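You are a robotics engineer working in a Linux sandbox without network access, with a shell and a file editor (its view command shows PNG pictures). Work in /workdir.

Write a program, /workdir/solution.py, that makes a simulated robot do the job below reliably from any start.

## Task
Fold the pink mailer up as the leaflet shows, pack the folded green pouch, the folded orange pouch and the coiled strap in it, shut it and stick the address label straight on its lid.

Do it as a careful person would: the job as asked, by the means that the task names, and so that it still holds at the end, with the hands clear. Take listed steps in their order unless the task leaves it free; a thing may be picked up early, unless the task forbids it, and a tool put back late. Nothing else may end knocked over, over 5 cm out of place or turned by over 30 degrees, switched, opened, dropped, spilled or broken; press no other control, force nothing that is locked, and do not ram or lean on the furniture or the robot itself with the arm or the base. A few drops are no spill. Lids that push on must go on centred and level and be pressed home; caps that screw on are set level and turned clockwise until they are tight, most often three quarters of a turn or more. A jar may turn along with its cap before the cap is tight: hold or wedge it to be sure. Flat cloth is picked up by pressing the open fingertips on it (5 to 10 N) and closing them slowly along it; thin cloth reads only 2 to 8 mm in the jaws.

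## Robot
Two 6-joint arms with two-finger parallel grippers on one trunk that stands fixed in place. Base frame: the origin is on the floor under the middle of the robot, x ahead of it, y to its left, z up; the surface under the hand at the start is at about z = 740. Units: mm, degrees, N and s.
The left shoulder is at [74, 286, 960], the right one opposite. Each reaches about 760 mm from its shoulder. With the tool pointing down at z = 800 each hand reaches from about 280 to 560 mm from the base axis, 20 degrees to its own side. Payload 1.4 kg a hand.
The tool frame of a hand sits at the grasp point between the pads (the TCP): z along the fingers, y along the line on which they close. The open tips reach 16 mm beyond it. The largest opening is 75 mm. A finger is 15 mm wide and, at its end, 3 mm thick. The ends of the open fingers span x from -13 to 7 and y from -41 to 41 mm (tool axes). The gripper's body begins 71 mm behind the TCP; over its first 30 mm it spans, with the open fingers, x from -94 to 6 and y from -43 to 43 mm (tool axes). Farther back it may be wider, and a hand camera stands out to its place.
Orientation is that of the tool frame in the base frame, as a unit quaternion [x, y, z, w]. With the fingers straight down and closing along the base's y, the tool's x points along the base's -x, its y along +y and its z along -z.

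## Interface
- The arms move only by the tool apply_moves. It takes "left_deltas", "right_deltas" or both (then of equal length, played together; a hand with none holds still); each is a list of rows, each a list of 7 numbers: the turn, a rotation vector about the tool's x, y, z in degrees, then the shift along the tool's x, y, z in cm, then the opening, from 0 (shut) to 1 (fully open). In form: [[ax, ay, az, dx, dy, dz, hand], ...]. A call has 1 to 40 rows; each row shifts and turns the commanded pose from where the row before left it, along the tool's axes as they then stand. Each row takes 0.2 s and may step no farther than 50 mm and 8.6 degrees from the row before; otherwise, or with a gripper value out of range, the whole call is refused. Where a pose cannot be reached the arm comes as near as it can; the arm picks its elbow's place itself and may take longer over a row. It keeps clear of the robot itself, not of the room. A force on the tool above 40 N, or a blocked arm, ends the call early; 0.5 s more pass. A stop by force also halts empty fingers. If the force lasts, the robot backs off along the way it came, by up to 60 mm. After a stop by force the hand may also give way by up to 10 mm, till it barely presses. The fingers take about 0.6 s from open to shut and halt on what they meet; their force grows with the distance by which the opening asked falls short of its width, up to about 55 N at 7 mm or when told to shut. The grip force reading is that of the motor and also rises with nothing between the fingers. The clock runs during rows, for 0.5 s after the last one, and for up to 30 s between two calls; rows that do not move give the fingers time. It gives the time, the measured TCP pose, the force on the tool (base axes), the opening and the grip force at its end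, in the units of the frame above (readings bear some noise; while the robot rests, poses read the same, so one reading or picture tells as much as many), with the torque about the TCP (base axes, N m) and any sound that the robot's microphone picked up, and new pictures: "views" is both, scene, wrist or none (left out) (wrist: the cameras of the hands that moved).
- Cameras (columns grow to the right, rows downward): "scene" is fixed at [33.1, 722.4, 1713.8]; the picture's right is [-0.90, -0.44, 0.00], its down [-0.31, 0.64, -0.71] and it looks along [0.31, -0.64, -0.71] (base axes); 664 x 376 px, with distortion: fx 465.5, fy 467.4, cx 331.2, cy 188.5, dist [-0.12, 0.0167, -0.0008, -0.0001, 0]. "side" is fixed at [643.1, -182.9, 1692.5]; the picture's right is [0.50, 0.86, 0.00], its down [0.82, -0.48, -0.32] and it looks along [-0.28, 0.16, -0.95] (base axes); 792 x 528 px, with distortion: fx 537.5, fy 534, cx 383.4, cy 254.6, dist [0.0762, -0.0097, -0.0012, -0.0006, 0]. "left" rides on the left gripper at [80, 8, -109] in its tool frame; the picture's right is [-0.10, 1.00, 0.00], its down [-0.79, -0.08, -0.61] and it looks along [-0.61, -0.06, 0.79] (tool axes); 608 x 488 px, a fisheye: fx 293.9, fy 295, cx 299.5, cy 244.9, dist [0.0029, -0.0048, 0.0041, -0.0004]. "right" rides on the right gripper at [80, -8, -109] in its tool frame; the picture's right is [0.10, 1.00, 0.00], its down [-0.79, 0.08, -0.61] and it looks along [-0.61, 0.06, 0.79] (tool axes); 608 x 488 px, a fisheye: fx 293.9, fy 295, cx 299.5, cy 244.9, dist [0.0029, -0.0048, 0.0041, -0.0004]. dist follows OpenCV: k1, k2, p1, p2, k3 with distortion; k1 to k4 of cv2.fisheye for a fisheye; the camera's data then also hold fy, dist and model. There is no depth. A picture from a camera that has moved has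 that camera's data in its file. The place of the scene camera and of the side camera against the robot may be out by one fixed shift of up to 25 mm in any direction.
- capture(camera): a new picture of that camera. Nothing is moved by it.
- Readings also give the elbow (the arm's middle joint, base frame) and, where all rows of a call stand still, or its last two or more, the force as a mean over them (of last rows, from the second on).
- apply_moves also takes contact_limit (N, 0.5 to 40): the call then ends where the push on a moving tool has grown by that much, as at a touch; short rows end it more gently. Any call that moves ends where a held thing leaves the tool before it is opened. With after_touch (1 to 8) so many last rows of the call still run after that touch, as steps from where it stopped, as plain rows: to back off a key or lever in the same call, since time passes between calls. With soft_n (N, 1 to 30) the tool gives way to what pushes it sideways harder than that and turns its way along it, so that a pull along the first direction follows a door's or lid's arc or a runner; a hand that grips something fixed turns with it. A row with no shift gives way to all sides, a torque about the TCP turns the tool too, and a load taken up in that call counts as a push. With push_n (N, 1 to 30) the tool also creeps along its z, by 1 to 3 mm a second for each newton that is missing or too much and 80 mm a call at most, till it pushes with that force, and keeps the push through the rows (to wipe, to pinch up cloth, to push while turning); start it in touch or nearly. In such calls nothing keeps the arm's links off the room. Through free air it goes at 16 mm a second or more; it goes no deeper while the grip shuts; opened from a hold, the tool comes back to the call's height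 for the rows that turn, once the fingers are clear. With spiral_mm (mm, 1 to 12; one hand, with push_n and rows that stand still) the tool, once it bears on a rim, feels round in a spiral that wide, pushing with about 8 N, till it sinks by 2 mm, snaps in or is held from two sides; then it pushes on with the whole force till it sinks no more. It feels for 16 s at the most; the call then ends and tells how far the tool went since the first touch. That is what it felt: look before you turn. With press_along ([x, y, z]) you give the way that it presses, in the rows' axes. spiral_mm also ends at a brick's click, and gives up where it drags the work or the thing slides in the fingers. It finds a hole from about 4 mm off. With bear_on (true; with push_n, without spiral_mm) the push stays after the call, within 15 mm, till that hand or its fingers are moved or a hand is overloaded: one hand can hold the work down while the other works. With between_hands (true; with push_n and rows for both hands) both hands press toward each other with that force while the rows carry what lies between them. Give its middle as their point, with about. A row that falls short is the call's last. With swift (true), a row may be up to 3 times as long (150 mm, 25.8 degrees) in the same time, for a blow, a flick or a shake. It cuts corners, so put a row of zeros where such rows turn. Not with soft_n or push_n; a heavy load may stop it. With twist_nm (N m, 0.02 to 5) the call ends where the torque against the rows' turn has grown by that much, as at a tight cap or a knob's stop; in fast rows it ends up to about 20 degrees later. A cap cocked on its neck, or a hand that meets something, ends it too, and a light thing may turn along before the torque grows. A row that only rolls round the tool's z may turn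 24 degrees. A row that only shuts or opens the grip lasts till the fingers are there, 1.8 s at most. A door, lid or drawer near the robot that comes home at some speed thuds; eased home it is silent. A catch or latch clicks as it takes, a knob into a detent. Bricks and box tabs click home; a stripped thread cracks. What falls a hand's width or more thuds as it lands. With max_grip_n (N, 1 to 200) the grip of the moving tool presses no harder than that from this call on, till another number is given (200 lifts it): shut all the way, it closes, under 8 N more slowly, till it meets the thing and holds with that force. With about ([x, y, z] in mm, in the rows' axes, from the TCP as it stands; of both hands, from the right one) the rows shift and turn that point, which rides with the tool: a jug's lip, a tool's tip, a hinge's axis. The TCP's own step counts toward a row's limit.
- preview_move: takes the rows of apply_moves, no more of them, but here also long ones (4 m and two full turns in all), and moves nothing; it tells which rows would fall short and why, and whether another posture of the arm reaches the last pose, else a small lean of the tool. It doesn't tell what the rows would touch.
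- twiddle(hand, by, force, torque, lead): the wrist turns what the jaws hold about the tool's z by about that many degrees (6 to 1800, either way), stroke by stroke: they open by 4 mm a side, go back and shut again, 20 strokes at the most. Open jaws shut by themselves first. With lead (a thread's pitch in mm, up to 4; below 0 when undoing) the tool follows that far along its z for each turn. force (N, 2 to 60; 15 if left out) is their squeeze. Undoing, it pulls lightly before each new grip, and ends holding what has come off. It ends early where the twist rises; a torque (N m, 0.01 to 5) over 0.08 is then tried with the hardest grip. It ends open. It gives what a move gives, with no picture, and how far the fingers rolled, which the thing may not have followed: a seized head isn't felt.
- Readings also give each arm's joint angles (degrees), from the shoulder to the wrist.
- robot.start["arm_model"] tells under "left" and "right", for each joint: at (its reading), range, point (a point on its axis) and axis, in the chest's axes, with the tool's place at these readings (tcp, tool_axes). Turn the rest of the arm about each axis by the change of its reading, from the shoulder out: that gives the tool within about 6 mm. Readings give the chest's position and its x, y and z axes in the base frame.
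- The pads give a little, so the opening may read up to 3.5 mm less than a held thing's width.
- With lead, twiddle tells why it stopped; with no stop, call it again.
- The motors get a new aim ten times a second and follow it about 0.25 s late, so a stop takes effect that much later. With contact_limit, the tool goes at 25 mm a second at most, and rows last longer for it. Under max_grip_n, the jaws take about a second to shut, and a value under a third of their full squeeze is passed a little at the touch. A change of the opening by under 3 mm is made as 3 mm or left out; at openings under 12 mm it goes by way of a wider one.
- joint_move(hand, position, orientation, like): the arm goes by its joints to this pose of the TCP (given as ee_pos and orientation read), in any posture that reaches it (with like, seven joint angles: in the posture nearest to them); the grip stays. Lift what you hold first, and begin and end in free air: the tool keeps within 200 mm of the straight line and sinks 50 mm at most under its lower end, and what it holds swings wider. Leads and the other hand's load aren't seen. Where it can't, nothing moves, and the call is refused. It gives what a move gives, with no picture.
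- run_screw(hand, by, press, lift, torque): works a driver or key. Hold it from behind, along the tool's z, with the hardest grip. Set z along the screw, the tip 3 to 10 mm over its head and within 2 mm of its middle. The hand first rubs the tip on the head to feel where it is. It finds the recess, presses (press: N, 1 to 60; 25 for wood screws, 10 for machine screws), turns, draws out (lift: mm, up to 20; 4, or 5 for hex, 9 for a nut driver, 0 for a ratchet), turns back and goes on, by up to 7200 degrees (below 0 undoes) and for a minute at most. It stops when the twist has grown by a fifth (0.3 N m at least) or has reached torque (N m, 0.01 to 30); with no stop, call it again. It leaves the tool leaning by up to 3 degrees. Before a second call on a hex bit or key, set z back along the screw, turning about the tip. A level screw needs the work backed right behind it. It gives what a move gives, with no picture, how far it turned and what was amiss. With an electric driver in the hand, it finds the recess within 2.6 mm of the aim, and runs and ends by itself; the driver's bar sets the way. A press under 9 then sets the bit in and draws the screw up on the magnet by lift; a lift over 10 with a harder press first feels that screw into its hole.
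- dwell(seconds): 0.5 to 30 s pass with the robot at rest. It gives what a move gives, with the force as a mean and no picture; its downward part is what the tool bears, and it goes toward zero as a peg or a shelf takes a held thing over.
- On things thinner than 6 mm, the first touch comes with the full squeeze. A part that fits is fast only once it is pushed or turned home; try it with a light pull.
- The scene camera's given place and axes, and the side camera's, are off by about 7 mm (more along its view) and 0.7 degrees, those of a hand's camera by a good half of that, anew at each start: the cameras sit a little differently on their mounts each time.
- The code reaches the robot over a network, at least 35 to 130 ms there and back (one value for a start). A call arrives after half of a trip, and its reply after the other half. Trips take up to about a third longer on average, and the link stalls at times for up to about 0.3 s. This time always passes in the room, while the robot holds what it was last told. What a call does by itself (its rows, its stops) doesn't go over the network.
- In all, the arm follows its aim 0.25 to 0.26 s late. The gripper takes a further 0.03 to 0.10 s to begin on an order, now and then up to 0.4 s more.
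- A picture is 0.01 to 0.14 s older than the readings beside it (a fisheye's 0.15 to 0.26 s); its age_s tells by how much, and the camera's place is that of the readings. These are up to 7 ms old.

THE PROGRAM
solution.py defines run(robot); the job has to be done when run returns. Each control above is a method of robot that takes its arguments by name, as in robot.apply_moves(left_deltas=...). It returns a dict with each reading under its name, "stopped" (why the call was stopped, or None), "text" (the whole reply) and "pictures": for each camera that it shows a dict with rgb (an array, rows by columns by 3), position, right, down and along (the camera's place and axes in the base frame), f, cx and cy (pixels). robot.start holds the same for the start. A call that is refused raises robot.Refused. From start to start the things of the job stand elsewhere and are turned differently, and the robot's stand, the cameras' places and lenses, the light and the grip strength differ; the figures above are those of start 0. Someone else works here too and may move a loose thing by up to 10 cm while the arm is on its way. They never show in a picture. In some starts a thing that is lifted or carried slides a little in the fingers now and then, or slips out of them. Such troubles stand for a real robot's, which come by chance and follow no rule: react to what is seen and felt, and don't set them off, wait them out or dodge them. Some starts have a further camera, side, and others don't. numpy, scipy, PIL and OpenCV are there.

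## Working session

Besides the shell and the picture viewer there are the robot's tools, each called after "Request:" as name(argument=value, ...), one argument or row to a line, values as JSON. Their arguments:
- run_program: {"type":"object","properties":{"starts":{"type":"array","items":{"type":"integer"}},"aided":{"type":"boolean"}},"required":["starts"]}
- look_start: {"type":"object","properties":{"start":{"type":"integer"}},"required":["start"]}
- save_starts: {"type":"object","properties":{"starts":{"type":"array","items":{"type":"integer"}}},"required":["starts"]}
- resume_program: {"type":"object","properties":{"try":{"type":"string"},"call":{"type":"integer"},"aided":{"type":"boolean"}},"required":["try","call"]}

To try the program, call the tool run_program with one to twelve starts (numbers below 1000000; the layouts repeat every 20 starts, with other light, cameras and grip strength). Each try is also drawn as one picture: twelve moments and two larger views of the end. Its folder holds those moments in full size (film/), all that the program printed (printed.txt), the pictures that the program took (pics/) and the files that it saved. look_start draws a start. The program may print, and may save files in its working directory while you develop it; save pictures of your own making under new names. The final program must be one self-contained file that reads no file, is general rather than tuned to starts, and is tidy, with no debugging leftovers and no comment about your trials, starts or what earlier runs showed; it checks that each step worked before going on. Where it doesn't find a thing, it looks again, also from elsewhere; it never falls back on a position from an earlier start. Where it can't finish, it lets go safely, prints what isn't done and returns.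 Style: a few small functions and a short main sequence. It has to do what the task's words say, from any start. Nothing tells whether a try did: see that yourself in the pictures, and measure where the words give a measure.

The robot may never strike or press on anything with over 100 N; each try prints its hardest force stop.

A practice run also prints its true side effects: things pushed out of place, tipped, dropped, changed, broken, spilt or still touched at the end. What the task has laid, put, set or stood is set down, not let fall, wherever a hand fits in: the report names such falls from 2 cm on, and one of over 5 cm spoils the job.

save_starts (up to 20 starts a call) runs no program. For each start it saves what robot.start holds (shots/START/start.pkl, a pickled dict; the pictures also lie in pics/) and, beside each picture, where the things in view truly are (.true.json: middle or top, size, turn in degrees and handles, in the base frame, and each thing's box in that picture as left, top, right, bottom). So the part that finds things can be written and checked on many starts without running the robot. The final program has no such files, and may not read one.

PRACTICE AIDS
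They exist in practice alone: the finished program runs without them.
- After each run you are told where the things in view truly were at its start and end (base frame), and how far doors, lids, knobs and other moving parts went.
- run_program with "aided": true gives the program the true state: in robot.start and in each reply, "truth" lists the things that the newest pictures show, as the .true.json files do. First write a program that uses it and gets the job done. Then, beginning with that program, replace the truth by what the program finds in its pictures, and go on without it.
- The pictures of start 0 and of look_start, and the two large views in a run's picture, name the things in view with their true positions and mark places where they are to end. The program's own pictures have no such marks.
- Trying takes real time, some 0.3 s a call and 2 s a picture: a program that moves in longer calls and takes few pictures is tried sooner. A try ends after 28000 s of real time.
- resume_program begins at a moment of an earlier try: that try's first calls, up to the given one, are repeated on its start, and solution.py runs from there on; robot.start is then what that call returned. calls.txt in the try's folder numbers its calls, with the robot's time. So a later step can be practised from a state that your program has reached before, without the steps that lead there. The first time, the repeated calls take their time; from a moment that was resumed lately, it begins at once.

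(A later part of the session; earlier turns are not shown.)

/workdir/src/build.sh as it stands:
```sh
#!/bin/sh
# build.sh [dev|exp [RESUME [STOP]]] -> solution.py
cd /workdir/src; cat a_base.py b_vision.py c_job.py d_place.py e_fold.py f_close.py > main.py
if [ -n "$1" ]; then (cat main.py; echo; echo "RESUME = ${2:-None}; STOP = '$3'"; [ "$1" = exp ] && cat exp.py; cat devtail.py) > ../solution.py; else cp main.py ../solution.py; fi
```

```bash
cd /workdir; cat src/f_close.py
```

```text
# ---------------------------------------------------------------- the lid

def lid_frame(lid):
    return hinge(np.r_[0, LID_HINGE], X, lid)


def lid_point(lid, radius, off=0):
    """(v, z) of a point on the lid, this far from its hinge and off its outer face."""
    return LID_HINGE + radius * polar(lid + 90) + off * polar(lid)


def tuck_point(lid, tuck, radius, off):
    return lid_point(lid, LID_LENGTH) + radius * polar(lid + tuck + 90) + off * polar(lid + tuck)


def fold_wing(job, s):
    def at(angle, off=5, force=0, radius=38):
        c, n = polar(angle)
        radial, onward = np.array([c, -n, 0]), np.array([-n, -c, 0])
        point = place(lid_frame(job.angles["lid"] + c * force * 4), np.r_[85, LID_HINGE] + 54 * Z + radius * radial - off * onward)
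        along = slant(np.interp(angle, (0, 150), (52, 56)), np.interp(angle, (-20, 0, 70, 160), (0, 8, 45, 85)))
        return job.way(s, point, along, force=force * onward)
    grab(job, -s)
    job.travel(s, at(90, 90, radius=60))
    job.go(s, at(0, 26, radius=95), at(0, 24))
    job.push(s, [at(a, 5, min(2.8, a / 8)) for a in range(0, 161, 10)], 70)
    job.wait(2.5, s)
    job.push(s, [at(a) for a in (135, 110, 85, 65)] + [at(60, 30, radius=80)], 90, 1.2)
    job.angles["wing", s] = 93
    ungrab(job, -s)
    job.rest(-s)
    job.look(s, {("wing", s): (0, 110), "lid": (-25, 25)})


def drag(job, box):
    """Slide the tray by the hand that holds its front wall."""
    way = unloaded(job.arms[LEFT].goal)
    moved = way._replace(pose=box @ inv(job.box) @ way.pose)
    job.go(LEFT, way, moved, moved._replace(load=wrench(moved.pose, -12 * Z)), speed=50, spin=15)
    job.box = box


def crease_tuck(job):
    """Pinch the tuck and turn it about its crease."""
    def at(tuck, lid, gap=0, moment=0, back=0):
        frame = lid_frame(job.angles["lid"] + lid) @ hinge(np.array([0, 56.6, 171.9]), X, tuck)
        way = job.way(RIGHT, place(frame, (58, 56.6, 203.9 + back)), frame[:3, :3] @ lean(20), OUT, gap, (0, moment / 0.11, 0))
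        lever = (place(job.box @ frame, (58, 56.6, 171.9)) - place(way.pose, TIP)) / 1000
        return way._replace(load=way.load + np.r_[0, 0, 0, job.box[:3, 0] * moment + np.cross(lever, way.load[:3])])
    grab(job, LEFT)
    job.travel(RIGHT, job.way(RIGHT, (150, -20, 250), lean(20, 35), OUT, 60))
    job.go(RIGHT, at(45, -15, 60, back=75), at(25, -3, 60, back=45), at(20, 0, 60))
    job.go(RIGHT, *[at(20, 0)] * 5, max_grip_n=15)
    if job.gap(RIGHT) > 0.8:
        job.push(RIGHT, [at(tuck, lid, moment=0.19) for tuck, lid in ((40, -3), (65, -8), (88, -16), (108, -26))], 100, 1, 30)
        job.wait(2)
        job.push(RIGHT, [at(85, -10, moment=0.08), at(65, -3), at(65, -3, 40), at(65, -3, 40, back=45)], 100, 1, 30)
    else:
        job.go(RIGHT, at(20, 0, 60), at(25, -3, 60, back=45), at(45, -15, 60, back=75))
    job.go(RIGHT, job.way(RIGHT, (140, -50, 230), lean(25, 35), OUT), max_grip_n=200)
    ungrab(job, LEFT)
    job.rest(LEFT)
    job.look(RIGHT, {"tuck": (0, 110), "lid": (-25, 25)})


def nose(job, lid, tuck, force, forward, off=2.5, radius=12, u=10, inward=18, gap=30, tilt=0):
    """The fingertip nearer the robot on the tuck's outer face."""
    R = rot(X, forward)
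    return job.way(RIGHT, (u, *tuck_point(lid, tuck, radius, off)), R @ lean(inward), R @ OUT, gap,
                   -force * np.r_[0, polar(tilt)[::-1]], -Y)


def bend_tuck(job):
    """Press the tuck far over, so that it stays square to the lid."""
    def at(lid, tuck, force, off=3.5, radius=40):
        lid += lean_back
        return nose(job, lid, tuck, force, np.interp(lid + tuck, (60, 150), (25, 62)), off, radius, 35, 22, 0, 90 - lid - tuck)
    start, lean_back = job.angles["tuck"], job.angles["lid"] + 4
    grab(job, LEFT)
    if job.box[0, 3] < 405:
        drag(job, flat(420, job.box[1, 3], -90))
    job.travel(RIGHT, job.way(RIGHT, (140, -40, 235), lean(25, 35), OUT))
    job.go(RIGHT, at(-4, start, 0, 30, 50), at(-4, start, 0, 12))
    job.push(RIGHT, [at(np.interp(a, (58, 80, 100, 150), (-4, 5, 3, -13)), a, min(4.6, (a - start) * 0.09))
                     for a in np.linspace(start, 155, 11)])
    job.wait(2.5)
    job.push(RIGHT, [at(-6, 130, 1), at(-4, 105, 0), at(-4, 85, 0), at(-4, 80, 0, 20)], 70)
    job.go(RIGHT, job.way(RIGHT, (140, -40, 215), lean(25, 35), OUT))
    ungrab(job, LEFT)
    job.rest(LEFT)
    job.look(RIGHT, {"tuck": (30, 120), "lid": (-25, 25)})
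    job.done.add("tuck")


def shut_lid(job):
    """Lower the lid with one finger on it and one on the tuck, steer the tuck inside, and press the lid home."""
    def wedge(lid, tuck, on_lid, on_tuck, force, off=2.5):
        a, b = lid_point(lid, LID_LENGTH - on_lid, off), tuck_point(lid, tuck, on_tuck, off)
        R = rot(X, np.degrees(np.arctan2(*(a - b)[::-1])))
        return job.way(RIGHT, (10, *(a + b) / 2), R @ lean(18), R @ OUT, np.linalg.norm(a - b), (0, 0, -force))

    def top(lid, force, forward=-5, off=2.5):
        return job.way(RIGHT, (10, *lid_point(lid, LID_LENGTH - 30, off)), rot(X, forward) @ lean(18), OUT, 50, (0, 0, -force), Y)

    lid, tuck = job.angles["lid"], job.angles["tuck"]
    if lid < 25:
        job.travel(RIGHT, job.way(RIGHT, (130, -10, 215), lean(20, 22), OUT, 30))
        job.go(RIGHT, nose(job, lid, tuck, 0, 22, 18))
        job.go(RIGHT, nose(job, lid, tuck, 0, 22), nose(job, lid + 3, tuck + 4, 5, 21, tilt=14),
               nose(job, max(10, lid + 8), tuck + 10, 5, 17, tilt=10), nose(job, max(20, lid + 10), tuck + 8, 4.3, 11, tilt=3), speed=30)
        job.go(RIGHT, nose(job, max(30, lid + 12), tuck + 5, 3.2, 5), wedge(42, tuck + 3, 20, 20, 2.4), wedge(50, tuck + 3, 20, 20, 2), speed=40)
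    else:
        way = wedge(min(lid, 55), tuck, 34, 34, 0, 6)
        job.travel(RIGHT, withdrawn(way, 60))
        job.go(RIGHT, way, speed=60)
    job.go(RIGHT, wedge(50, tuck, 34, 34, 1, 4), wedge(50, tuck, 36, 36, 1.5), speed=30)
    job.go(RIGHT, wedge(52, 105, 36, 36, 1.8), wedge(54, 118, 36, 36, 1.8), speed=30)
    job.go(RIGHT, wedge(62, 118, 35, 33, 2.2), wedge(69, 114, 35, 29, 2.2), speed=30)
    job.go(RIGHT, wedge(72, 112, 35, 28, 3.2), wedge(77, 106, 33, 21, 3.4), speed=20)
    job.go(RIGHT, top(77, 3.2, 20), top(78, 3.2, 0), speed=20)
    job.go(RIGHT, top(84, 3.5), top(90, 4), speed=20)
    job.go(RIGHT, top(90, 14), speed=30)
    job.wait(1.5)
    job.go(RIGHT, top(90, 0), top(90, 0, off=75))
    job.angles.update(lid=90, tuck=90)
    job.look(RIGHT, {"lid": (0, 92), "tuck": (30, 120)})


def close_mailer(job):
    """Fold the wings and the tuck in, and shut the lid."""
    for s in (LEFT, RIGHT):
        until(job, "fold a wing", lambda: job.angles["wing", s] > 78, fold_wing, s)
    until(job, "crease the tuck", lambda: job.angles["tuck"] > 35, crease_tuck)
    until(job, "fold the tuck", lambda: "tuck" in job.done and job.angles["tuck"] > 68, bend_tuck)
    until(job, "shut the lid", lambda: job.angles["lid"] > 85, shut_lid, tries=4)
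    job.angles.update({"lid": 90, "tuck": 90, ("wing", RIGHT): 90, ("wing", LEFT): 90})
    job.fixed.update(CREASES)


# ---------------------------------------------------------------- the label

LABEL_PLACE = flat(19, 0, 0, 0)
LID_TOP = 63.0
Pinch = namedtuple("Pinch", "camera pitch turn")


def label_way(job, frame, pinch, v, z, gap=0):
    """The left hand at the near end of a label, one finger over it and one under."""
    R = rot(X, -pinch.pitch) @ rot(Z, pinch.turn)
    return job.way(LEFT, (0, v, z), R @ Y, R @ (pinch.camera * X), gap, frame=frame)


def press_way(job, u, v, z, force=0, box=None):
    return job.way(RIGHT, (u, v, z), lean(35, -5), OUT, force=(0, 0, -force), frame=box)


def plan_label(job):
    """A pinch that reaches the label on its feeder, and a pose of the mailer in which it reaches the lid."""
    left, right = job.arms[LEFT], job.arms[RIGHT]
    pinches = [Pinch(*p) for p in block((1, -1), (32, 37, 42), (0, 10, -10, 20, -20))]
    pinches = [p for p in pinches if all(left.reaches(label_way(job, job.things["label"], p, v, z), 4) for v, z in ((-29, 75), (-50, 100)))]
    moves = block((0, 20, 40, 60, 80), (0, -8, -16, -24, -32, -40, 8, 16))

    def cost(option):
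        pinch, (ahead, turn) = option
        return (pinch.pitch - 32) / 4 + abs(pinch.turn) / 4 + ahead / 30 + abs(turn) / 8 + (ahead > 0 or turn != 0)

    for pinch, (ahead, turn) in sorted(itertools.product(pinches, moves), key=cost):
        box = job.box @ flat(0, ahead + abs(turn) * 1.2, turn, 0)
        if (job.table.intrusion([(-110, 130, -60, 80)], box) == 0 and right.reaches(press_way(job, 25, 35, LID_TOP, box=box), 6)
                and all(left.reaches(label_way(job, box @ LABEL_PLACE, pinch, v, z), 7) for v, z in ((-15, 115), (-27, 68), (-50, 72)))):
            return pinch, box
    raise Trouble("the label cannot be brought to the lid")


def push_mailer(job):
    """Push the shut mailer by its front wall with both hands, to where the label can be laid on it."""
    box = plan_label(job)[1]

    def both(*steps):
        return {s: [job.way(s, (78, v, z), lean(24, 18), OUT, frame=frame) for v, z, frame in steps] for s in job.arms}

    job.move(both((-78, 105, job.box), (-76, 28, job.box)))
    job.move(both(*[(-60, 28, blend(job.box, box, t)) for t in np.linspace(0, 1, 4)], (-57, 28, box)), 50, 15)
    job.box = box
    job.move(both((-76, 30, box), (-78, 105, box)))
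    job.rest(LEFT)
    job.look(RIGHT)


def see_label(job):
    """Measure the label on its feeder from close above."""
    for _ in range(3):
        label = job.things["label"]
        toward = (job.arms[LEFT].points[0] - label[:3, 3]) * (1, 1, 0)
        ways = (job.way(LEFT, (back, 0, 165), lean(leaning), OUT, 75, frame=flat(*label[:2, 3], np.degrees(np.arctan2(toward[1], toward[0])) + 180 + turn))
                for turn in (0, -35, -70) for leaning, back in ((10, 10), (25, 55), (40, 100)))
        way = next((way for way in ways if job.arms[LEFT].reaches(way, 6)), None)
        if way:
            job.travel(LEFT, way, max_grip_n=200)
            score, job.things["label"] = find_exactly("label", [job.view(LEFT)], label, 130)
            if score > 0.4 and apart(label, job.things["label"])[0] < 40:
                return
        if not way or score < 0.4:
            locate(job, "label")
    raise Trouble("the label is not seen clearly")


def take_label(job, pinch):
    """Pinch the end that hangs over the feeder and peel the label off."""
    def at(v, z, gap=0):
        return label_way(job, job.things["label"], pinch, v, z, gap)
    job.travel(LEFT, at(-45, 140, 24))
    job.go(LEFT, at(-52, 82, 24))
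    job.go(LEFT, at(-45, 76, 24), at(-29, 75, 24), speed=40)
    job.go(LEFT, *[at(-29, 75)] * 5, max_grip_n=30)
    job.go(LEFT, at(-31, 90), at(-35, 115), speed=20)
    job.go(LEFT, at(-35, 150), speed=40)


def label_in_hand(job, pinch):
    """How the label hangs in the fingers over the lid, seen by the other hand, against how it should."""
    job.travel(RIGHT, job.way(RIGHT, (95, 45, 150), lean(12), OUT, 75))
    frame = job.box @ LABEL_PLACE @ pose(rot(X, -pinch.pitch - 4), (0, -15, 125)) @ flat(0, 29, 0, -LOOKS["label"].height)
    score, seen = find("label", [job.view(RIGHT)], frame, 24, 1.5, np.arange(-30, 31, 1.5), 1)
    if score < 0.3:
        raise Trouble("the label is not in the fingers")
    return inv(frame) @ seen


def stick_label(job):
    """Lay the label on the lid far end first, hold it there while the fingers let go, and press it on."""
    see_label(job)
    pinch, _ = plan_label(job)
    take_label(job, pinch)
    frame = job.box @ LABEL_PLACE

    def at(v, z, gap=0):
        return label_way(job, frame, pinch, v, z, gap)

    job.travel(RIGHT, job.way(RIGHT, (170, 45, 150), lean(12), OUT, 75))
    job.travel(LEFT, at(-15, 150))
    job.go(LEFT, at(-15, 125))
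    slip = label_in_hand(job, pinch)
    frame = frame @ inv(flat(slip[0, 3], np.clip(slip[1, 3], -6, 6), yaw_of(slip), 0))
    job.go(RIGHT, press_way(job, 130, 40, 110))
    job.go(LEFT, at(-15, 108), speed=60)
    job.go(LEFT, at(-15, 101 + (pinch.pitch - 32)), at(-21, 88), at(-26, 76), at(-27, 68), speed=20)
    job.done.add("label laid")
    job.go(RIGHT, press_way(job, 25, 25, 90), press_way(job, 25, 25, 70))
    job.go(RIGHT, press_way(job, 25, 25, 61), press_way(job, 25, 25, 61, 8), speed=30)
    job.go(LEFT, at(-26, 70, 8), at(-25, 72, 12), at(-25, 72, 12), at(-52, 72, 12), speed=20)
    job.go(LEFT, at(-45, 125, 12))
    job.rest(LEFT)
    for u, v in ((0, 30), (38, 30), (19, 0), (0, -30), (38, -30)):
        job.go(RIGHT, raised(job.arms[RIGHT].goal, 0), raised(job.arms[RIGHT].goal, 12), press_way(job, u, v, 72),
               press_way(job, u, v, 62), press_way(job, u, v, 61, 7), speed=45)
    release(job, RIGHT, 70)
    job.look(RIGHT)


def label_is_on(job):
    """Whether the label is seen lying straight on the lid."""
    if "label laid" not in job.done:
        return False
    job.travel(RIGHT, job.way(RIGHT, (50, 0, 140), lean(15), OUT, 75))
    plane = job.box @ LABEL_PLACE @ pose(p=(0, 0, LID_TOP - LOOKS["label"].height))
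    score, seen = find("label", [job.view(RIGHT)], plane, 30, 1.5, np.arange(-30, 31, 1.5), 1)
    job.rest(RIGHT)
    if score < 0.3 or abs(yaw_of(inv(plane) @ seen)) > 10:
        raise Trouble("the label does not lie straight on the lid")
    return True


def label_mailer(job):
    """Stick the address label on the lid."""
    until(job, "bring the mailer within reach", lambda: apart(plan_label(job)[1], job.box)[0] < 1, push_mailer)
    until(job, "stick the label on", lambda: label_is_on(job), stick_label)


def pack(job):
    """Pack the green pouch, the orange pouch and the strap."""
    for name in ITEMS:
        until(job, f"pack the {name}", lambda: name in job.done, pack_item, name, tries=4)


STAGES = (survey, make_room, fold_walls, fold_sides, pack, close_mailer, label_mailer)


def run(robot):
    cv2.setNumThreads(1)
    job, left = Job(robot), list(STAGES)
    try:
        while left:
            left[0](job)
            left.pop(0)
        print("The mailer is folded, packed, shut and labelled.")
    except Trouble as trouble:
        print(f"Stopped: {trouble}. Not done: {', '.join(stage.__name__.replace('_', ' ') for stage in left)}.")
        try:
            job.let_go()
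        except Trouble as further:
            print(f"The hands could not be drawn back fully: {further}.")
```

```bash
cd /workdir; cat src/d_place.py; sh src/build.sh dev; cat tmp/lg.sh
```

```text
# ---------------------------------------------------------------- making room

Item = namedtuple("Item", "half_size u floor")
ITEMS = {"green pouch": Item((48, 23), -25, CARD), "orange pouch": Item((48, 23), -25, CARD + 18),
         "strap": Item((20, 20), 48, CARD)}
# Room that the card and the low hands take up in the mailer's frame, as (u0, u1, v0, v1).
FLAT_ROOM = [(-270, 270, -70, 105), (-155, 155, 105, 225), (-92, 250, 225, 298)]
FOLDING_ROOM = [(-340, 340, -185, -50), (-314, 314, -50, 15), (-278, 278, 15, 205)]
ITEM_ROOM = [(-262, 262, -140, 305)]
FEEDER = (-60, 60, -16, 102)
BLANK = np.vstack([points[::2] for points in RIMS.values()])


def outside(room, frame, points):
    """How far each point lies outside the room's rectangles; below 0 inside."""
    u, v, _ = place(inv(frame), points).T
    return np.min([np.max([u0 - u, u - u1, v0 - v, v - v1], 0) for u0, u1, v0, v1 in room], 0)


class Table:
    """A map of the table top: its near edge, what stands on it, and the spots that are free."""
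    STEP, RADIUS, CENTRE = 6, 720, flat(420, -60, 0)

    def __init__(self, views, box, things):
        ticks = np.arange(-self.RADIUS, self.RADIUS + 0.1, self.STEP)
        cells = place(self.CENTRE, np.dstack([*np.meshgrid(ticks, ticks), np.zeros((len(ticks),) * 2)]))
        maps = np.array([view.plan(view.evidence(wood), self.CENTRE, self.RADIUS, self.STEP) for view in views])
        bare = np.uint8(maps.max(0) > 0.5)
        covered = [place(box, points) for points in RIMS.values()]
        covered += [place(things[name], rim(rectangle(-a, a, -b, b), 50)) for name, ((a, b), *_) in ITEMS.items()]
        for points in covered:
            corners = [np.int32((points - cells[0, 0])[:, :2] / self.STEP + 0.5)]
            cv2.polylines(cv2.fillPoly(bare, corners, 1), corners, True, 1, 5)
        xs, front = cells[0, :, 0], place(box, BLANK)[:, 0].min()
        rise = np.convolve(maps[:, np.abs(cells[:, 0, 1] + 50) < 300].mean((0, 1)), [1, 1, 0, -1, -1], "same")
        self.edge = xs[np.argmax(rise * (np.abs(xs - front + 15) < 80))]
        solid = np.uint8((maps.min(0) < -0.5) & (bare == 0) & (xs > box[0, 3] + 100))
        solid = cv2.morphologyEx(solid, cv2.MORPH_OPEN, np.ones((5, 5)))
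        self.feeder = place(things["label"], rim(rectangle(*FEEDER), 10))
        self.obstacles = np.vstack([cells[solid > cv2.erode(solid, np.ones((5, 5)))], self.feeder])
        free = cv2.erode(cv2.morphologyEx(bare, cv2.MORPH_CLOSE, np.ones((5, 5))), np.ones((19, 19)))
        self.spots = cells[(free > 0) & (xs > self.edge + 60)][::7]

    def intrusion(self, room, frame):
        return max(0, -outside(room, frame, self.obstacles).min())


def choose_stations(job):
    """Where to raise the back wall, while the blank is long, and where to do the rest."""
    table, ys = job.table, np.arange(-180, 61, 15)
    first = {(x, y): 30 * table.intrusion(FLAT_ROOM, flat(x, y, -90)) + 30 * max(0, table.edge + 68 - x) + abs(x - 335)
             for x in np.arange(255, 406, 10) for y in ys}
    second = {(x, y): 20 * table.intrusion(FOLDING_ROOM, flat(x, y, -90)) + 30 * max(0, table.edge + 95 - x) + abs(x - 400)
              for x in np.arange(385, 426, 10) for y in ys}
    pairs = [(a, b) for a in first for b in second if abs(b[1] - a[1]) <= 0.3 * (b[0] - a[0])]
    best = min(pairs, key=lambda p: first[p[0]] + second[p[1]] + 0.3 * (p[1][0] - p[0][0] + abs(p[0][1]) + abs(p[1][1])))
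    job.stations = [flat(x, y, -90) for x, y in best]


def slide_path(job):
    """Poses that take the flat blank to its station, with a detour where the straight way is blocked."""
    start, end = job.box, job.stations[0]
    routes = [[start, end]] + [[start, pose(start[:3, :3], via), pose(end[:3, :3], via), end]
                               for via in block(np.arange(260, 441, 45), np.arange(-200, 101, 50), [TABLE])]
    room = [(-225, 225, -60, 60), (-146, 146, -118, 205), (-85, 85, 205, 283)]

    def poses(route):
        return [blend(a, b, t) for a, b in zip(route, route[1:])
                for t in np.linspace(0, 1, int(np.divide(apart(a, b), (25, 7)).max()) + 2)[1:]]

    def cost(path):
        return len(path) + sum(max(job.table.intrusion(room, T) - 3, 0) + max(job.table.edge + 70 - T[0, 3], 0) for T in path)

    return [start] + min(map(poses, routes), key=cost)


def hold_way(job, s, spot, box, out, z, force=(0, 0, 0)):
    """Shut fingertips at a notch of the blank's rim, leaning as far as the arm needs to get there."""
    point = place(box, (*spot, z)) + out
    radial = (point - job.arms[s].points[0]) * (1, 1, 0)
    along = lean(12) @ flat(0, 0, -90)[:3, :3].T * (1, s, 1) + unit(radial) * np.interp(np.linalg.norm(radial), (420, 580, 660), (0, 0.5, 0.9))
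    R = aim(along, np.array([-0.2, -s, 0]))
    T = pose(R, point - R @ TIP)
    return Way(T, 0, wrench(T, np.array(force, float)))


def slide_blank(job):
    """Set a fingertip in each of two opposite notches and slide the blank along its path as far as they can."""
    path = slide_path(job)

    def stretch(spots):
        for k, box in enumerate(path):
            tips = {s: place(box, (*spot, 0)) for s, spot in spots.items()}
            near_feeder = min(np.linalg.norm(job.table.feeder - tip, axis=1).min() for tip in tips.values()) < 40
            if near_feeder or tips[LEFT][1] - tips[RIGHT][1] < 125 or not all(
                    job.arms[s].reaches(hold_way(job, s, spots[s], box, 0, 0)) for s in spots):
                return k
        return len(path)

    notches = (((104, 120), (-104, 120)), ((0, -111), (86, 226)), ((0, -111), (-86, 226)))
    spots = max(({RIGHT: a, LEFT: b} for pair in notches for a, b in (pair, pair[::-1])), key=stretch)
    path = path[:stretch(spots)]
    if len(path) < 2:
        raise Trouble("no hold on the blank is within reach")

    def both(*steps):
        def way(s, box, out, z, press=0, squeeze=0, before=None):
            inward = box[:3, :3] @ unit([*np.subtract(spots[-s], spots[s]), 0])
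            drift = np.zeros(3) if before is None else place(box, (*spots[s], 0)) - place(before, (*spots[s], 0))
            force = squeeze * inward - press * Z + (0.4 * press + 1) * drift / (np.linalg.norm(drift) + 2)
            return hold_way(job, s, spots[s], box, -out * inward, z, force)
        return {s: [way(s, *step) for step in steps] for s in spots}

    for s, (way,) in both((path[0], 14, 90)).items():
        job.travel(s, way)
    job.move(both((path[0], 14, 15)))
    job.move(both((path[0], 14, 0), (path[0], 14, 0, 9), (path[0], 0, 0, 7, 4.5),
                  *[(box, 0, 0, 7, 3, before) for before, box in zip(path, path[1:])]), 50, 15)
    job.box = path[-1]
    job.catch_up(RIGHT, LEFT)
    job.move(both((job.box, 0, 0, 7, 3), (job.box, 4, 0, 2), (job.box, 12, 6), (job.box, 14, 90)), 80)
    job.rest(LEFT)
    job.look(RIGHT)


def at_station(job, station):
    distance, angle = apart(job.box, station)
    return distance < 18 and angle < 5 and job.box[0, 3] - station[0, 3] > -10


# ---------------------------------------------------------------- the things to pack

Grip = namedtuple("Grip", "lean offset tilt opening")


def item_way(job, frame, grip, z, gap):
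    """The hand over an item whose u points toward the camera; z counts from where it grips."""
    R = rot(X, grip.tilt)
    height = 4 + 7 * abs(polar(grip.lean)[1]) + gap / 2 * abs(polar(grip.tilt)[1])
    return job.way(RIGHT, (grip.offset, 0, height + z), R @ lean(grip.lean), R @ OUT, gap, frame=frame)


def choose_grip(job, name, packable):
    """The easiest grip within reach, as a frame on the item and how the hand sits in it; None if there is none."""
    round_item = name == "strap"
    options = block(range(0, 360, 20 if round_item else 180), (0,) if round_item else (0, 12, -12, 24, -24),
                    (14, 22, 6) if packable else (14, 22, 4, 32, 42, -6, -16), (0,) if round_item else (10, 22),
                    (0,) if packable else (0, 8, -8, 14, -14), (75, 62))
    others = [([(-a, a, -b, b)], job.things[other]) for other, ((a, b), *_) in ITEMS.items() if other != name]
    toward = job.arms[RIGHT].points[0] - job.things[name][:3, 3]

    def cost(option):
        heading, skew, leaning, offset, tilt, opening = option
        facing = unit(toward[:2]) @ polar(yaw_of(job.things[name]) + heading + 30)
        return abs(skew) / 12 + abs(leaning - 14) / 12 + offset / 15 + abs(tilt) / 5 + (75 - opening) / 10 - facing / 2

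    for heading, skew, *grip in sorted(options, key=cost):
        frame, grip = job.things[name] @ flat(0, 0, heading + skew, 0), Grip(*grip)
        tips = place(frame, block(grip.offset + np.array([-18, 8]), np.array([-1, 1]) * (grip.opening / 2 + 3), [0]))
        if (all(outside(room, other, tips).min() > 3 for room, other in others)
                and all(job.arms[RIGHT].reaches(item_way(job, frame, grip, z, grip.opening), 6) for z in (0, 70))):
            return frame, grip
    return None


def pick(job, name, packable):
    """Look at an item from close above, grip it, and return its frame and the grip."""
    for _ in range(4):
        choice = choose_grip(job, name, packable)
        if choice is None:
            raise Trouble(f"no grip on the {name} is within reach")
        frame, grip = choice
        job.travel(RIGHT, item_way(job, frame, grip, 75, grip.opening), max_grip_n=200)
        score, seen = find_exactly(name, [job.view(RIGHT)], job.things[name], 130)
        if score < 0.4:
            job.go(RIGHT, raised(job.arms[RIGHT].goal, 80))
            locate(job, name)
            continue
        before, job.things[name] = job.things[name], seen
        turn = 0 if name == "strap" else (yaw_of(inv(before) @ seen) + 90) % 180 - 90
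        if apart(before, seen)[0] < 25 and abs(turn) < 12:
            frame = pose(rot(Z, turn) @ frame[:3, :3], seen[:3, 3])
            job.go(RIGHT, *[item_way(job, frame, grip, z, grip.opening) for z in (40, 20)])
            job.go(RIGHT, item_way(job, frame, grip, 0, grip.opening), speed=60)
            width = 2 * ITEMS[name].half_size[1]
            job.go(RIGHT, *[item_way(job, frame, grip, 0, width)._replace(gap=0)] * 6, max_grip_n=20)
            if holds(job, name):
                return frame, grip
            job.go(RIGHT, *[item_way(job, frame, grip, z, grip.opening) for z in (0, 0, 0, 75)], max_grip_n=200)
    raise Trouble(f"could not grip the {name}")


def holds(job, name):
    return -14 < job.gap(RIGHT) - 2 * ITEMS[name].half_size[1] < 8


def carried(job, name, frame, grip, z):
    return item_way(job, frame, grip, z, 2 * ITEMS[name].half_size[1])._replace(gap=0)


def item_clearance(job, points):
    """How far points are from all that the mailer and the hands will sweep."""
    if "tray" in job.done:
        return outside([(-120, 190, -90, 120)], job.box, points)
    return np.min([outside(ITEM_ROOM, frame, points) for frame in (*slide_path(job)[::2], *job.stations)], 0)


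def well_placed(job, name):
    a, b = ITEMS[name].half_size
    corners = place(job.things[name], block((-a, a), (-b, b), [0]))
    return item_clearance(job, corners).min() > 0 and choose_grip(job, name, True) is not None


def set_aside(job, name):
    """Carry an item low over the table to a free spot from which it can be packed."""
    frame, grip = pick(job, name, False)
    shoulder, spots = job.arms[RIGHT].points[0], job.table.spots
    reach = np.linalg.norm((spots - shoulder)[:, :2], axis=1)
    room = np.min([np.linalg.norm(spots - job.things[other][:3, 3], axis=1) for other in ITEMS if other != name], 0)
    costs = 10 * np.maximum(58 - item_clearance(job, spots), 0) + np.linalg.norm(spots - frame[:3, 3], axis=1) / 4 + np.maximum(reach - 460, 0)
    usable = (room > 105) & (reach < 590) & (spots[:, 1] < job.box[1, 3])
    targets = (flat(*spot[:2], np.degrees(np.arctan2(*(shoulder - spot)[1::-1])) + turn)
               for spot in spots[usable][np.argsort(costs[usable])] for turn in (30, 60))
    target = next((T for T in targets if all(job.arms[RIGHT].reaches(item_way(job, T, g, z, 75), 10)
                                             for g in (grip, Grip(22, 10, 0, 75)) for z in (0, 70))), frame)
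    job.go(RIGHT, carried(job, name, frame, grip, 26), speed=80)
    if holds(job, name):
        job.travel(RIGHT, carried(job, name, target, grip, 26))
        job.things[name] = target
    if holds(job, name):
        job.go(RIGHT, carried(job, name, target, grip, 1), speed=60)
    low = job.arms[RIGHT].goal._replace(gap=grip.opening)
    job.go(RIGHT, low, low, low, raised(low, 80), max_grip_n=200)
    score, seen = find_exactly(name, [job.view(RIGHT)], job.things[name], 130)
    job.things[name] = seen
    if score < 0.4:
        job.go(RIGHT, raised(low, 160))
        locate(job, name)


def make_room(job):
    """Move the items out of the way and slide the blank to where both hands can work on it."""
    choose_stations(job)
    for name in sorted(ITEMS, key=lambda name: job.things[name][1, 3]):
        until(job, f"set the {name} aside", lambda: well_placed(job, name), set_aside, name)
    job.go(RIGHT, raised(job.arms[RIGHT].goal, max(0, 140 - job.tip(RIGHT)[2])))
    job.look(RIGHT)
    until(job, "slide the blank", lambda: at_station(job, job.stations[0]), slide_blank, tries=5)
    calibrate(job)
    job.views = []
    job.rest(RIGHT)


def pack_item(job, name):
    """Set an item down in the tray, with the jaws across it and the hand clear of the lid."""
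    if choose_grip(job, name, True) is None:
        set_aside(job, name)
    frame, grip = pick(job, name, True)
    item, tilted = ITEMS[name], grip._replace(tilt=16)

    def over(z, u=item.u):
        v = np.interp(item.floor + z, (3, 23, 50, 85), (11, 8, -3, -8))
        return carried(job, name, job.box @ flat(u, v, 0, item.floor), tilted, z)

    top = 88 - item.floor
    job.go(RIGHT, carried(job, name, frame, grip, 26), speed=80)
    if holds(job, name):
        job.travel(RIGHT, over(top, 185))
    if holds(job, name):
        job.go(RIGHT, over(top))
    if holds(job, name):
        job.go(RIGHT, over(50 - item.floor), over(20), speed=80)
        job.go(RIGHT, over(0), speed=40)
        job.go(RIGHT, *[over(z)._replace(gap=job.gap(RIGHT) + 9) for z in (0, 0, 0, 0, 20, 50 - item.floor)], speed=60)
    else:
        job.go(RIGHT, raised(job.arms[RIGHT].goal, max(0, 100 - job.tip(RIGHT)[2])))
    job.travel(RIGHT, over(top + 10, item.u + 10)._replace(gap=66), max_grip_n=200)
    score, seen = find_exactly(name, [job.view(RIGHT)], job.box @ flat(item.u, 0, 0, item.floor), 90)
    inside = score > 0.25 and outside([(-70, 70, -36, 36)], job.box, seen[None, :3, 3])[0] < 0
    job.look(RIGHT)
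    if inside:
        job.things[name] = seen
        job.done.add(name)
    else:
        locate(job, name)

#!/bin/bash
# lg.sh run from S... : condensed logs
R=$1; F=$2; shift; shift
for S in "$@"; do echo "== $S"; awk -v a=$F '$1+0>=a || $1 !~ /^[0-9]+$/' /workdir/runs/${R}_start$S/log.txt | grep -v "find .*pouch 0.[5-9]\|find strap 0.[5-9]\|find label 0.[5-9]\|CALIBRATE\|find mailer 0.[5-9]" | sed -E 's/ +/ /g; s/ \(the readings are from after the stop\)//; s/; the commanded pose is now the measured one//; s/, approached as far as the arm can: row [0-9]+//; s/ \(1 is at the shoulder\)//; s/(solve \[[^]]*\]).*/\1/; s/^ //' | awk '{ if ($3 ~ /^[A-Z_]+$/ && $3!="END" && $3!="TROUBLE") {printf "%s", (p?"\n":""); p=1; printf "%s", $0} else if (p && $3=="look") {$1="";$2="";$3=""; print " ->" $0; p=0} else {if (p) print ""; p=0; print}} END{print ""}' | sed -E 's/ +/ /g' | cut -c1-${W:-200}; done
```

Request:
resume_program(
  try="080_start4",
  call=377,
  aided=true,
)

```text
start 4: the program ran to its end; ended at 1036 s after 214 calls; force stops 0; side effects: none; picture: runs/081_start4/film.png
truly, at the start (base frame, mm): pink mailer middle [447.0, 64.0, 741.0], turned -76.0 degrees; folded green pouch middle [686.0, -60.0, 749.0], turned 18.0 degrees; pink mailer inside top [451.0, 65.0, 743.0], turned -76.0 degrees; folded orange pouch middle [635.0, -327.0, 749.0], turned 23.0 degrees; coiled strap middle [368.0, -267.0, 749.0], turned -122.0 degrees; address label middle [580.0, 397.0, 815.0], turned -115.0 degrees; pink mailer right front ear middle [393.0, -71.0, 741.0], turned to -0.0 degrees (shut 90.0, open 0.0); pink mailer front wall middle [363.0, 42.0, 741.0], turned to 0.0 degrees (shut 90.0, open 0.0); pink mailer left front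 ear middle [335.0, 156.0, 741.0], turned to -0.0 degrees (shut 90.0, open 0.0); pink mailer right outer wall middle [479.0, -59.0, 741.0], turned to -0.0 degrees (shut 90.0, open 0.0); pink mailer right wall top middle [487.0, -92.0, 741.0], turned to 0.0 degrees (shut 90.0, open 0.0); pink mailer right inner wall middle [495.0, -124.0, 741.0], turned to 0.0 degrees (shut 90.0, open 0.0); pink mailer left outer wall middle [416.0, 186.0, 741.0], turned to -0.0 degrees (shut 90.0, open 0.0); pink mailer left wall top middle [407.0, 219.0, 741.0], turned to 0.0 degrees (shut 90.0, open 0.0); pink mailer left inner wall middle [399.0, 251.0, 741.0], turned to 0.0 degrees (shut 90.0, open 0.0); pink mailer right back ear middle [559.0, -29.0, 741.0], turned to 0.0 degrees (shut 90.0, open 0.0)
truly, at the end (base frame, mm): pink mailer middle [435.0, 13.0, 741.0], turned -106.0 degrees; folded green pouch middle [452.0, 32.0, 752.0], turned 76.0 degrees; pink mailer inside top [439.0, 11.0, 743.0], turned -106.0 degrees; folded orange pouch middle [449.0, 34.0, 770.0], turned 75.0 degrees; coiled strap middle [430.0, -43.0, 752.0], turned 30.0 degrees; address label middle [430.0, -8.0, 802.0], turned -102.0 degrees; pink mailer right wall top middle [410.0, -77.0, 803.0], turned to 85.7 degrees (shut 90.0, open 0.0); pink mailer left wall top middle [461.0, 102.0, 803.0], turned to 84.0 degrees (shut 90.0, open 0.0); pink mailer right outer wall middle [409.0, -80.0, 772.0], turned to 89.6 degrees (shut 90.0, open 0.0); pink mailer right back ear middle [440.0, -85.0, 770.0], turned to 89.5 degrees (shut 90.0, open 0.0); pink mailer right lid wing middle [413.0, -69.0, 778.0], turned to 90.6 degrees (shut 90.0, open 0.0); pink mailer left front ear middle [430.0, 110.0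, 771.0], turned to 89.5 degrees (shut 90.0, open 0.0); pink mailer right inner wall middle [411.0, -73.0, 773.0], turned to 93.6 degrees (shut 90.0, open 0.0); pink mailer left outer wall middle [461.0, 105.0, 772.0], turned to 89.6 degrees (shut 90.0, open 0.0); pink mailer left lid wing middle [458.0, 92.0, 778.0], turned to 95.0 degrees (shut 90.0, open 0.0); pink mailer left inner wall middle [460.0, 98.0, 773.0], turned to 95.2 degrees (shut 90.0, open 0.0)
truly, parts that move: pink mailer right front ear turns from 90 (shut) to 0 (open) degrees: -0 at the start, -39.2 to 156.5 on the way, 89.5 at the end; pink mailer front wall turns from 90 (shut) to 0 (open) degrees: 0 at the start, 0 to 149.6 on the way, 89.3 at the end; pink mailer left front ear turns from 90 (shut) to 0 (open) degrees: -0 at the start, -39.2 to 151 on the way, 89.5 at the end; pink mailer right outer wall turns from 90 (shut) to 0 (open) degrees: -0 at the start, -0.1 to 90.4 on the way, 89.6 at the end; pink mailer right wall top turns from 90 (shut) to 0 (open) degrees: 0 at the start, 0 to 98.5 on the way, 85.7 at the end; pink mailer right inner wall turns from 90 (shut) to 0 (open) degrees: 0 at the start, 0 to 102.8 on the way, 93.6 at the end; pink mailer left outer wall turns from 90 (shut) to 0 (open) degrees: -0 at the start, -0.1 to 90.4 on the way, 89.6 at the end; pink mailer left wall top turns from 90 (shut) to 0 (open) degrees: 0 at the start, 0 to 97.9 on the way, 84 at the end
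The mailer is folded, packed, shut and labelled.
```

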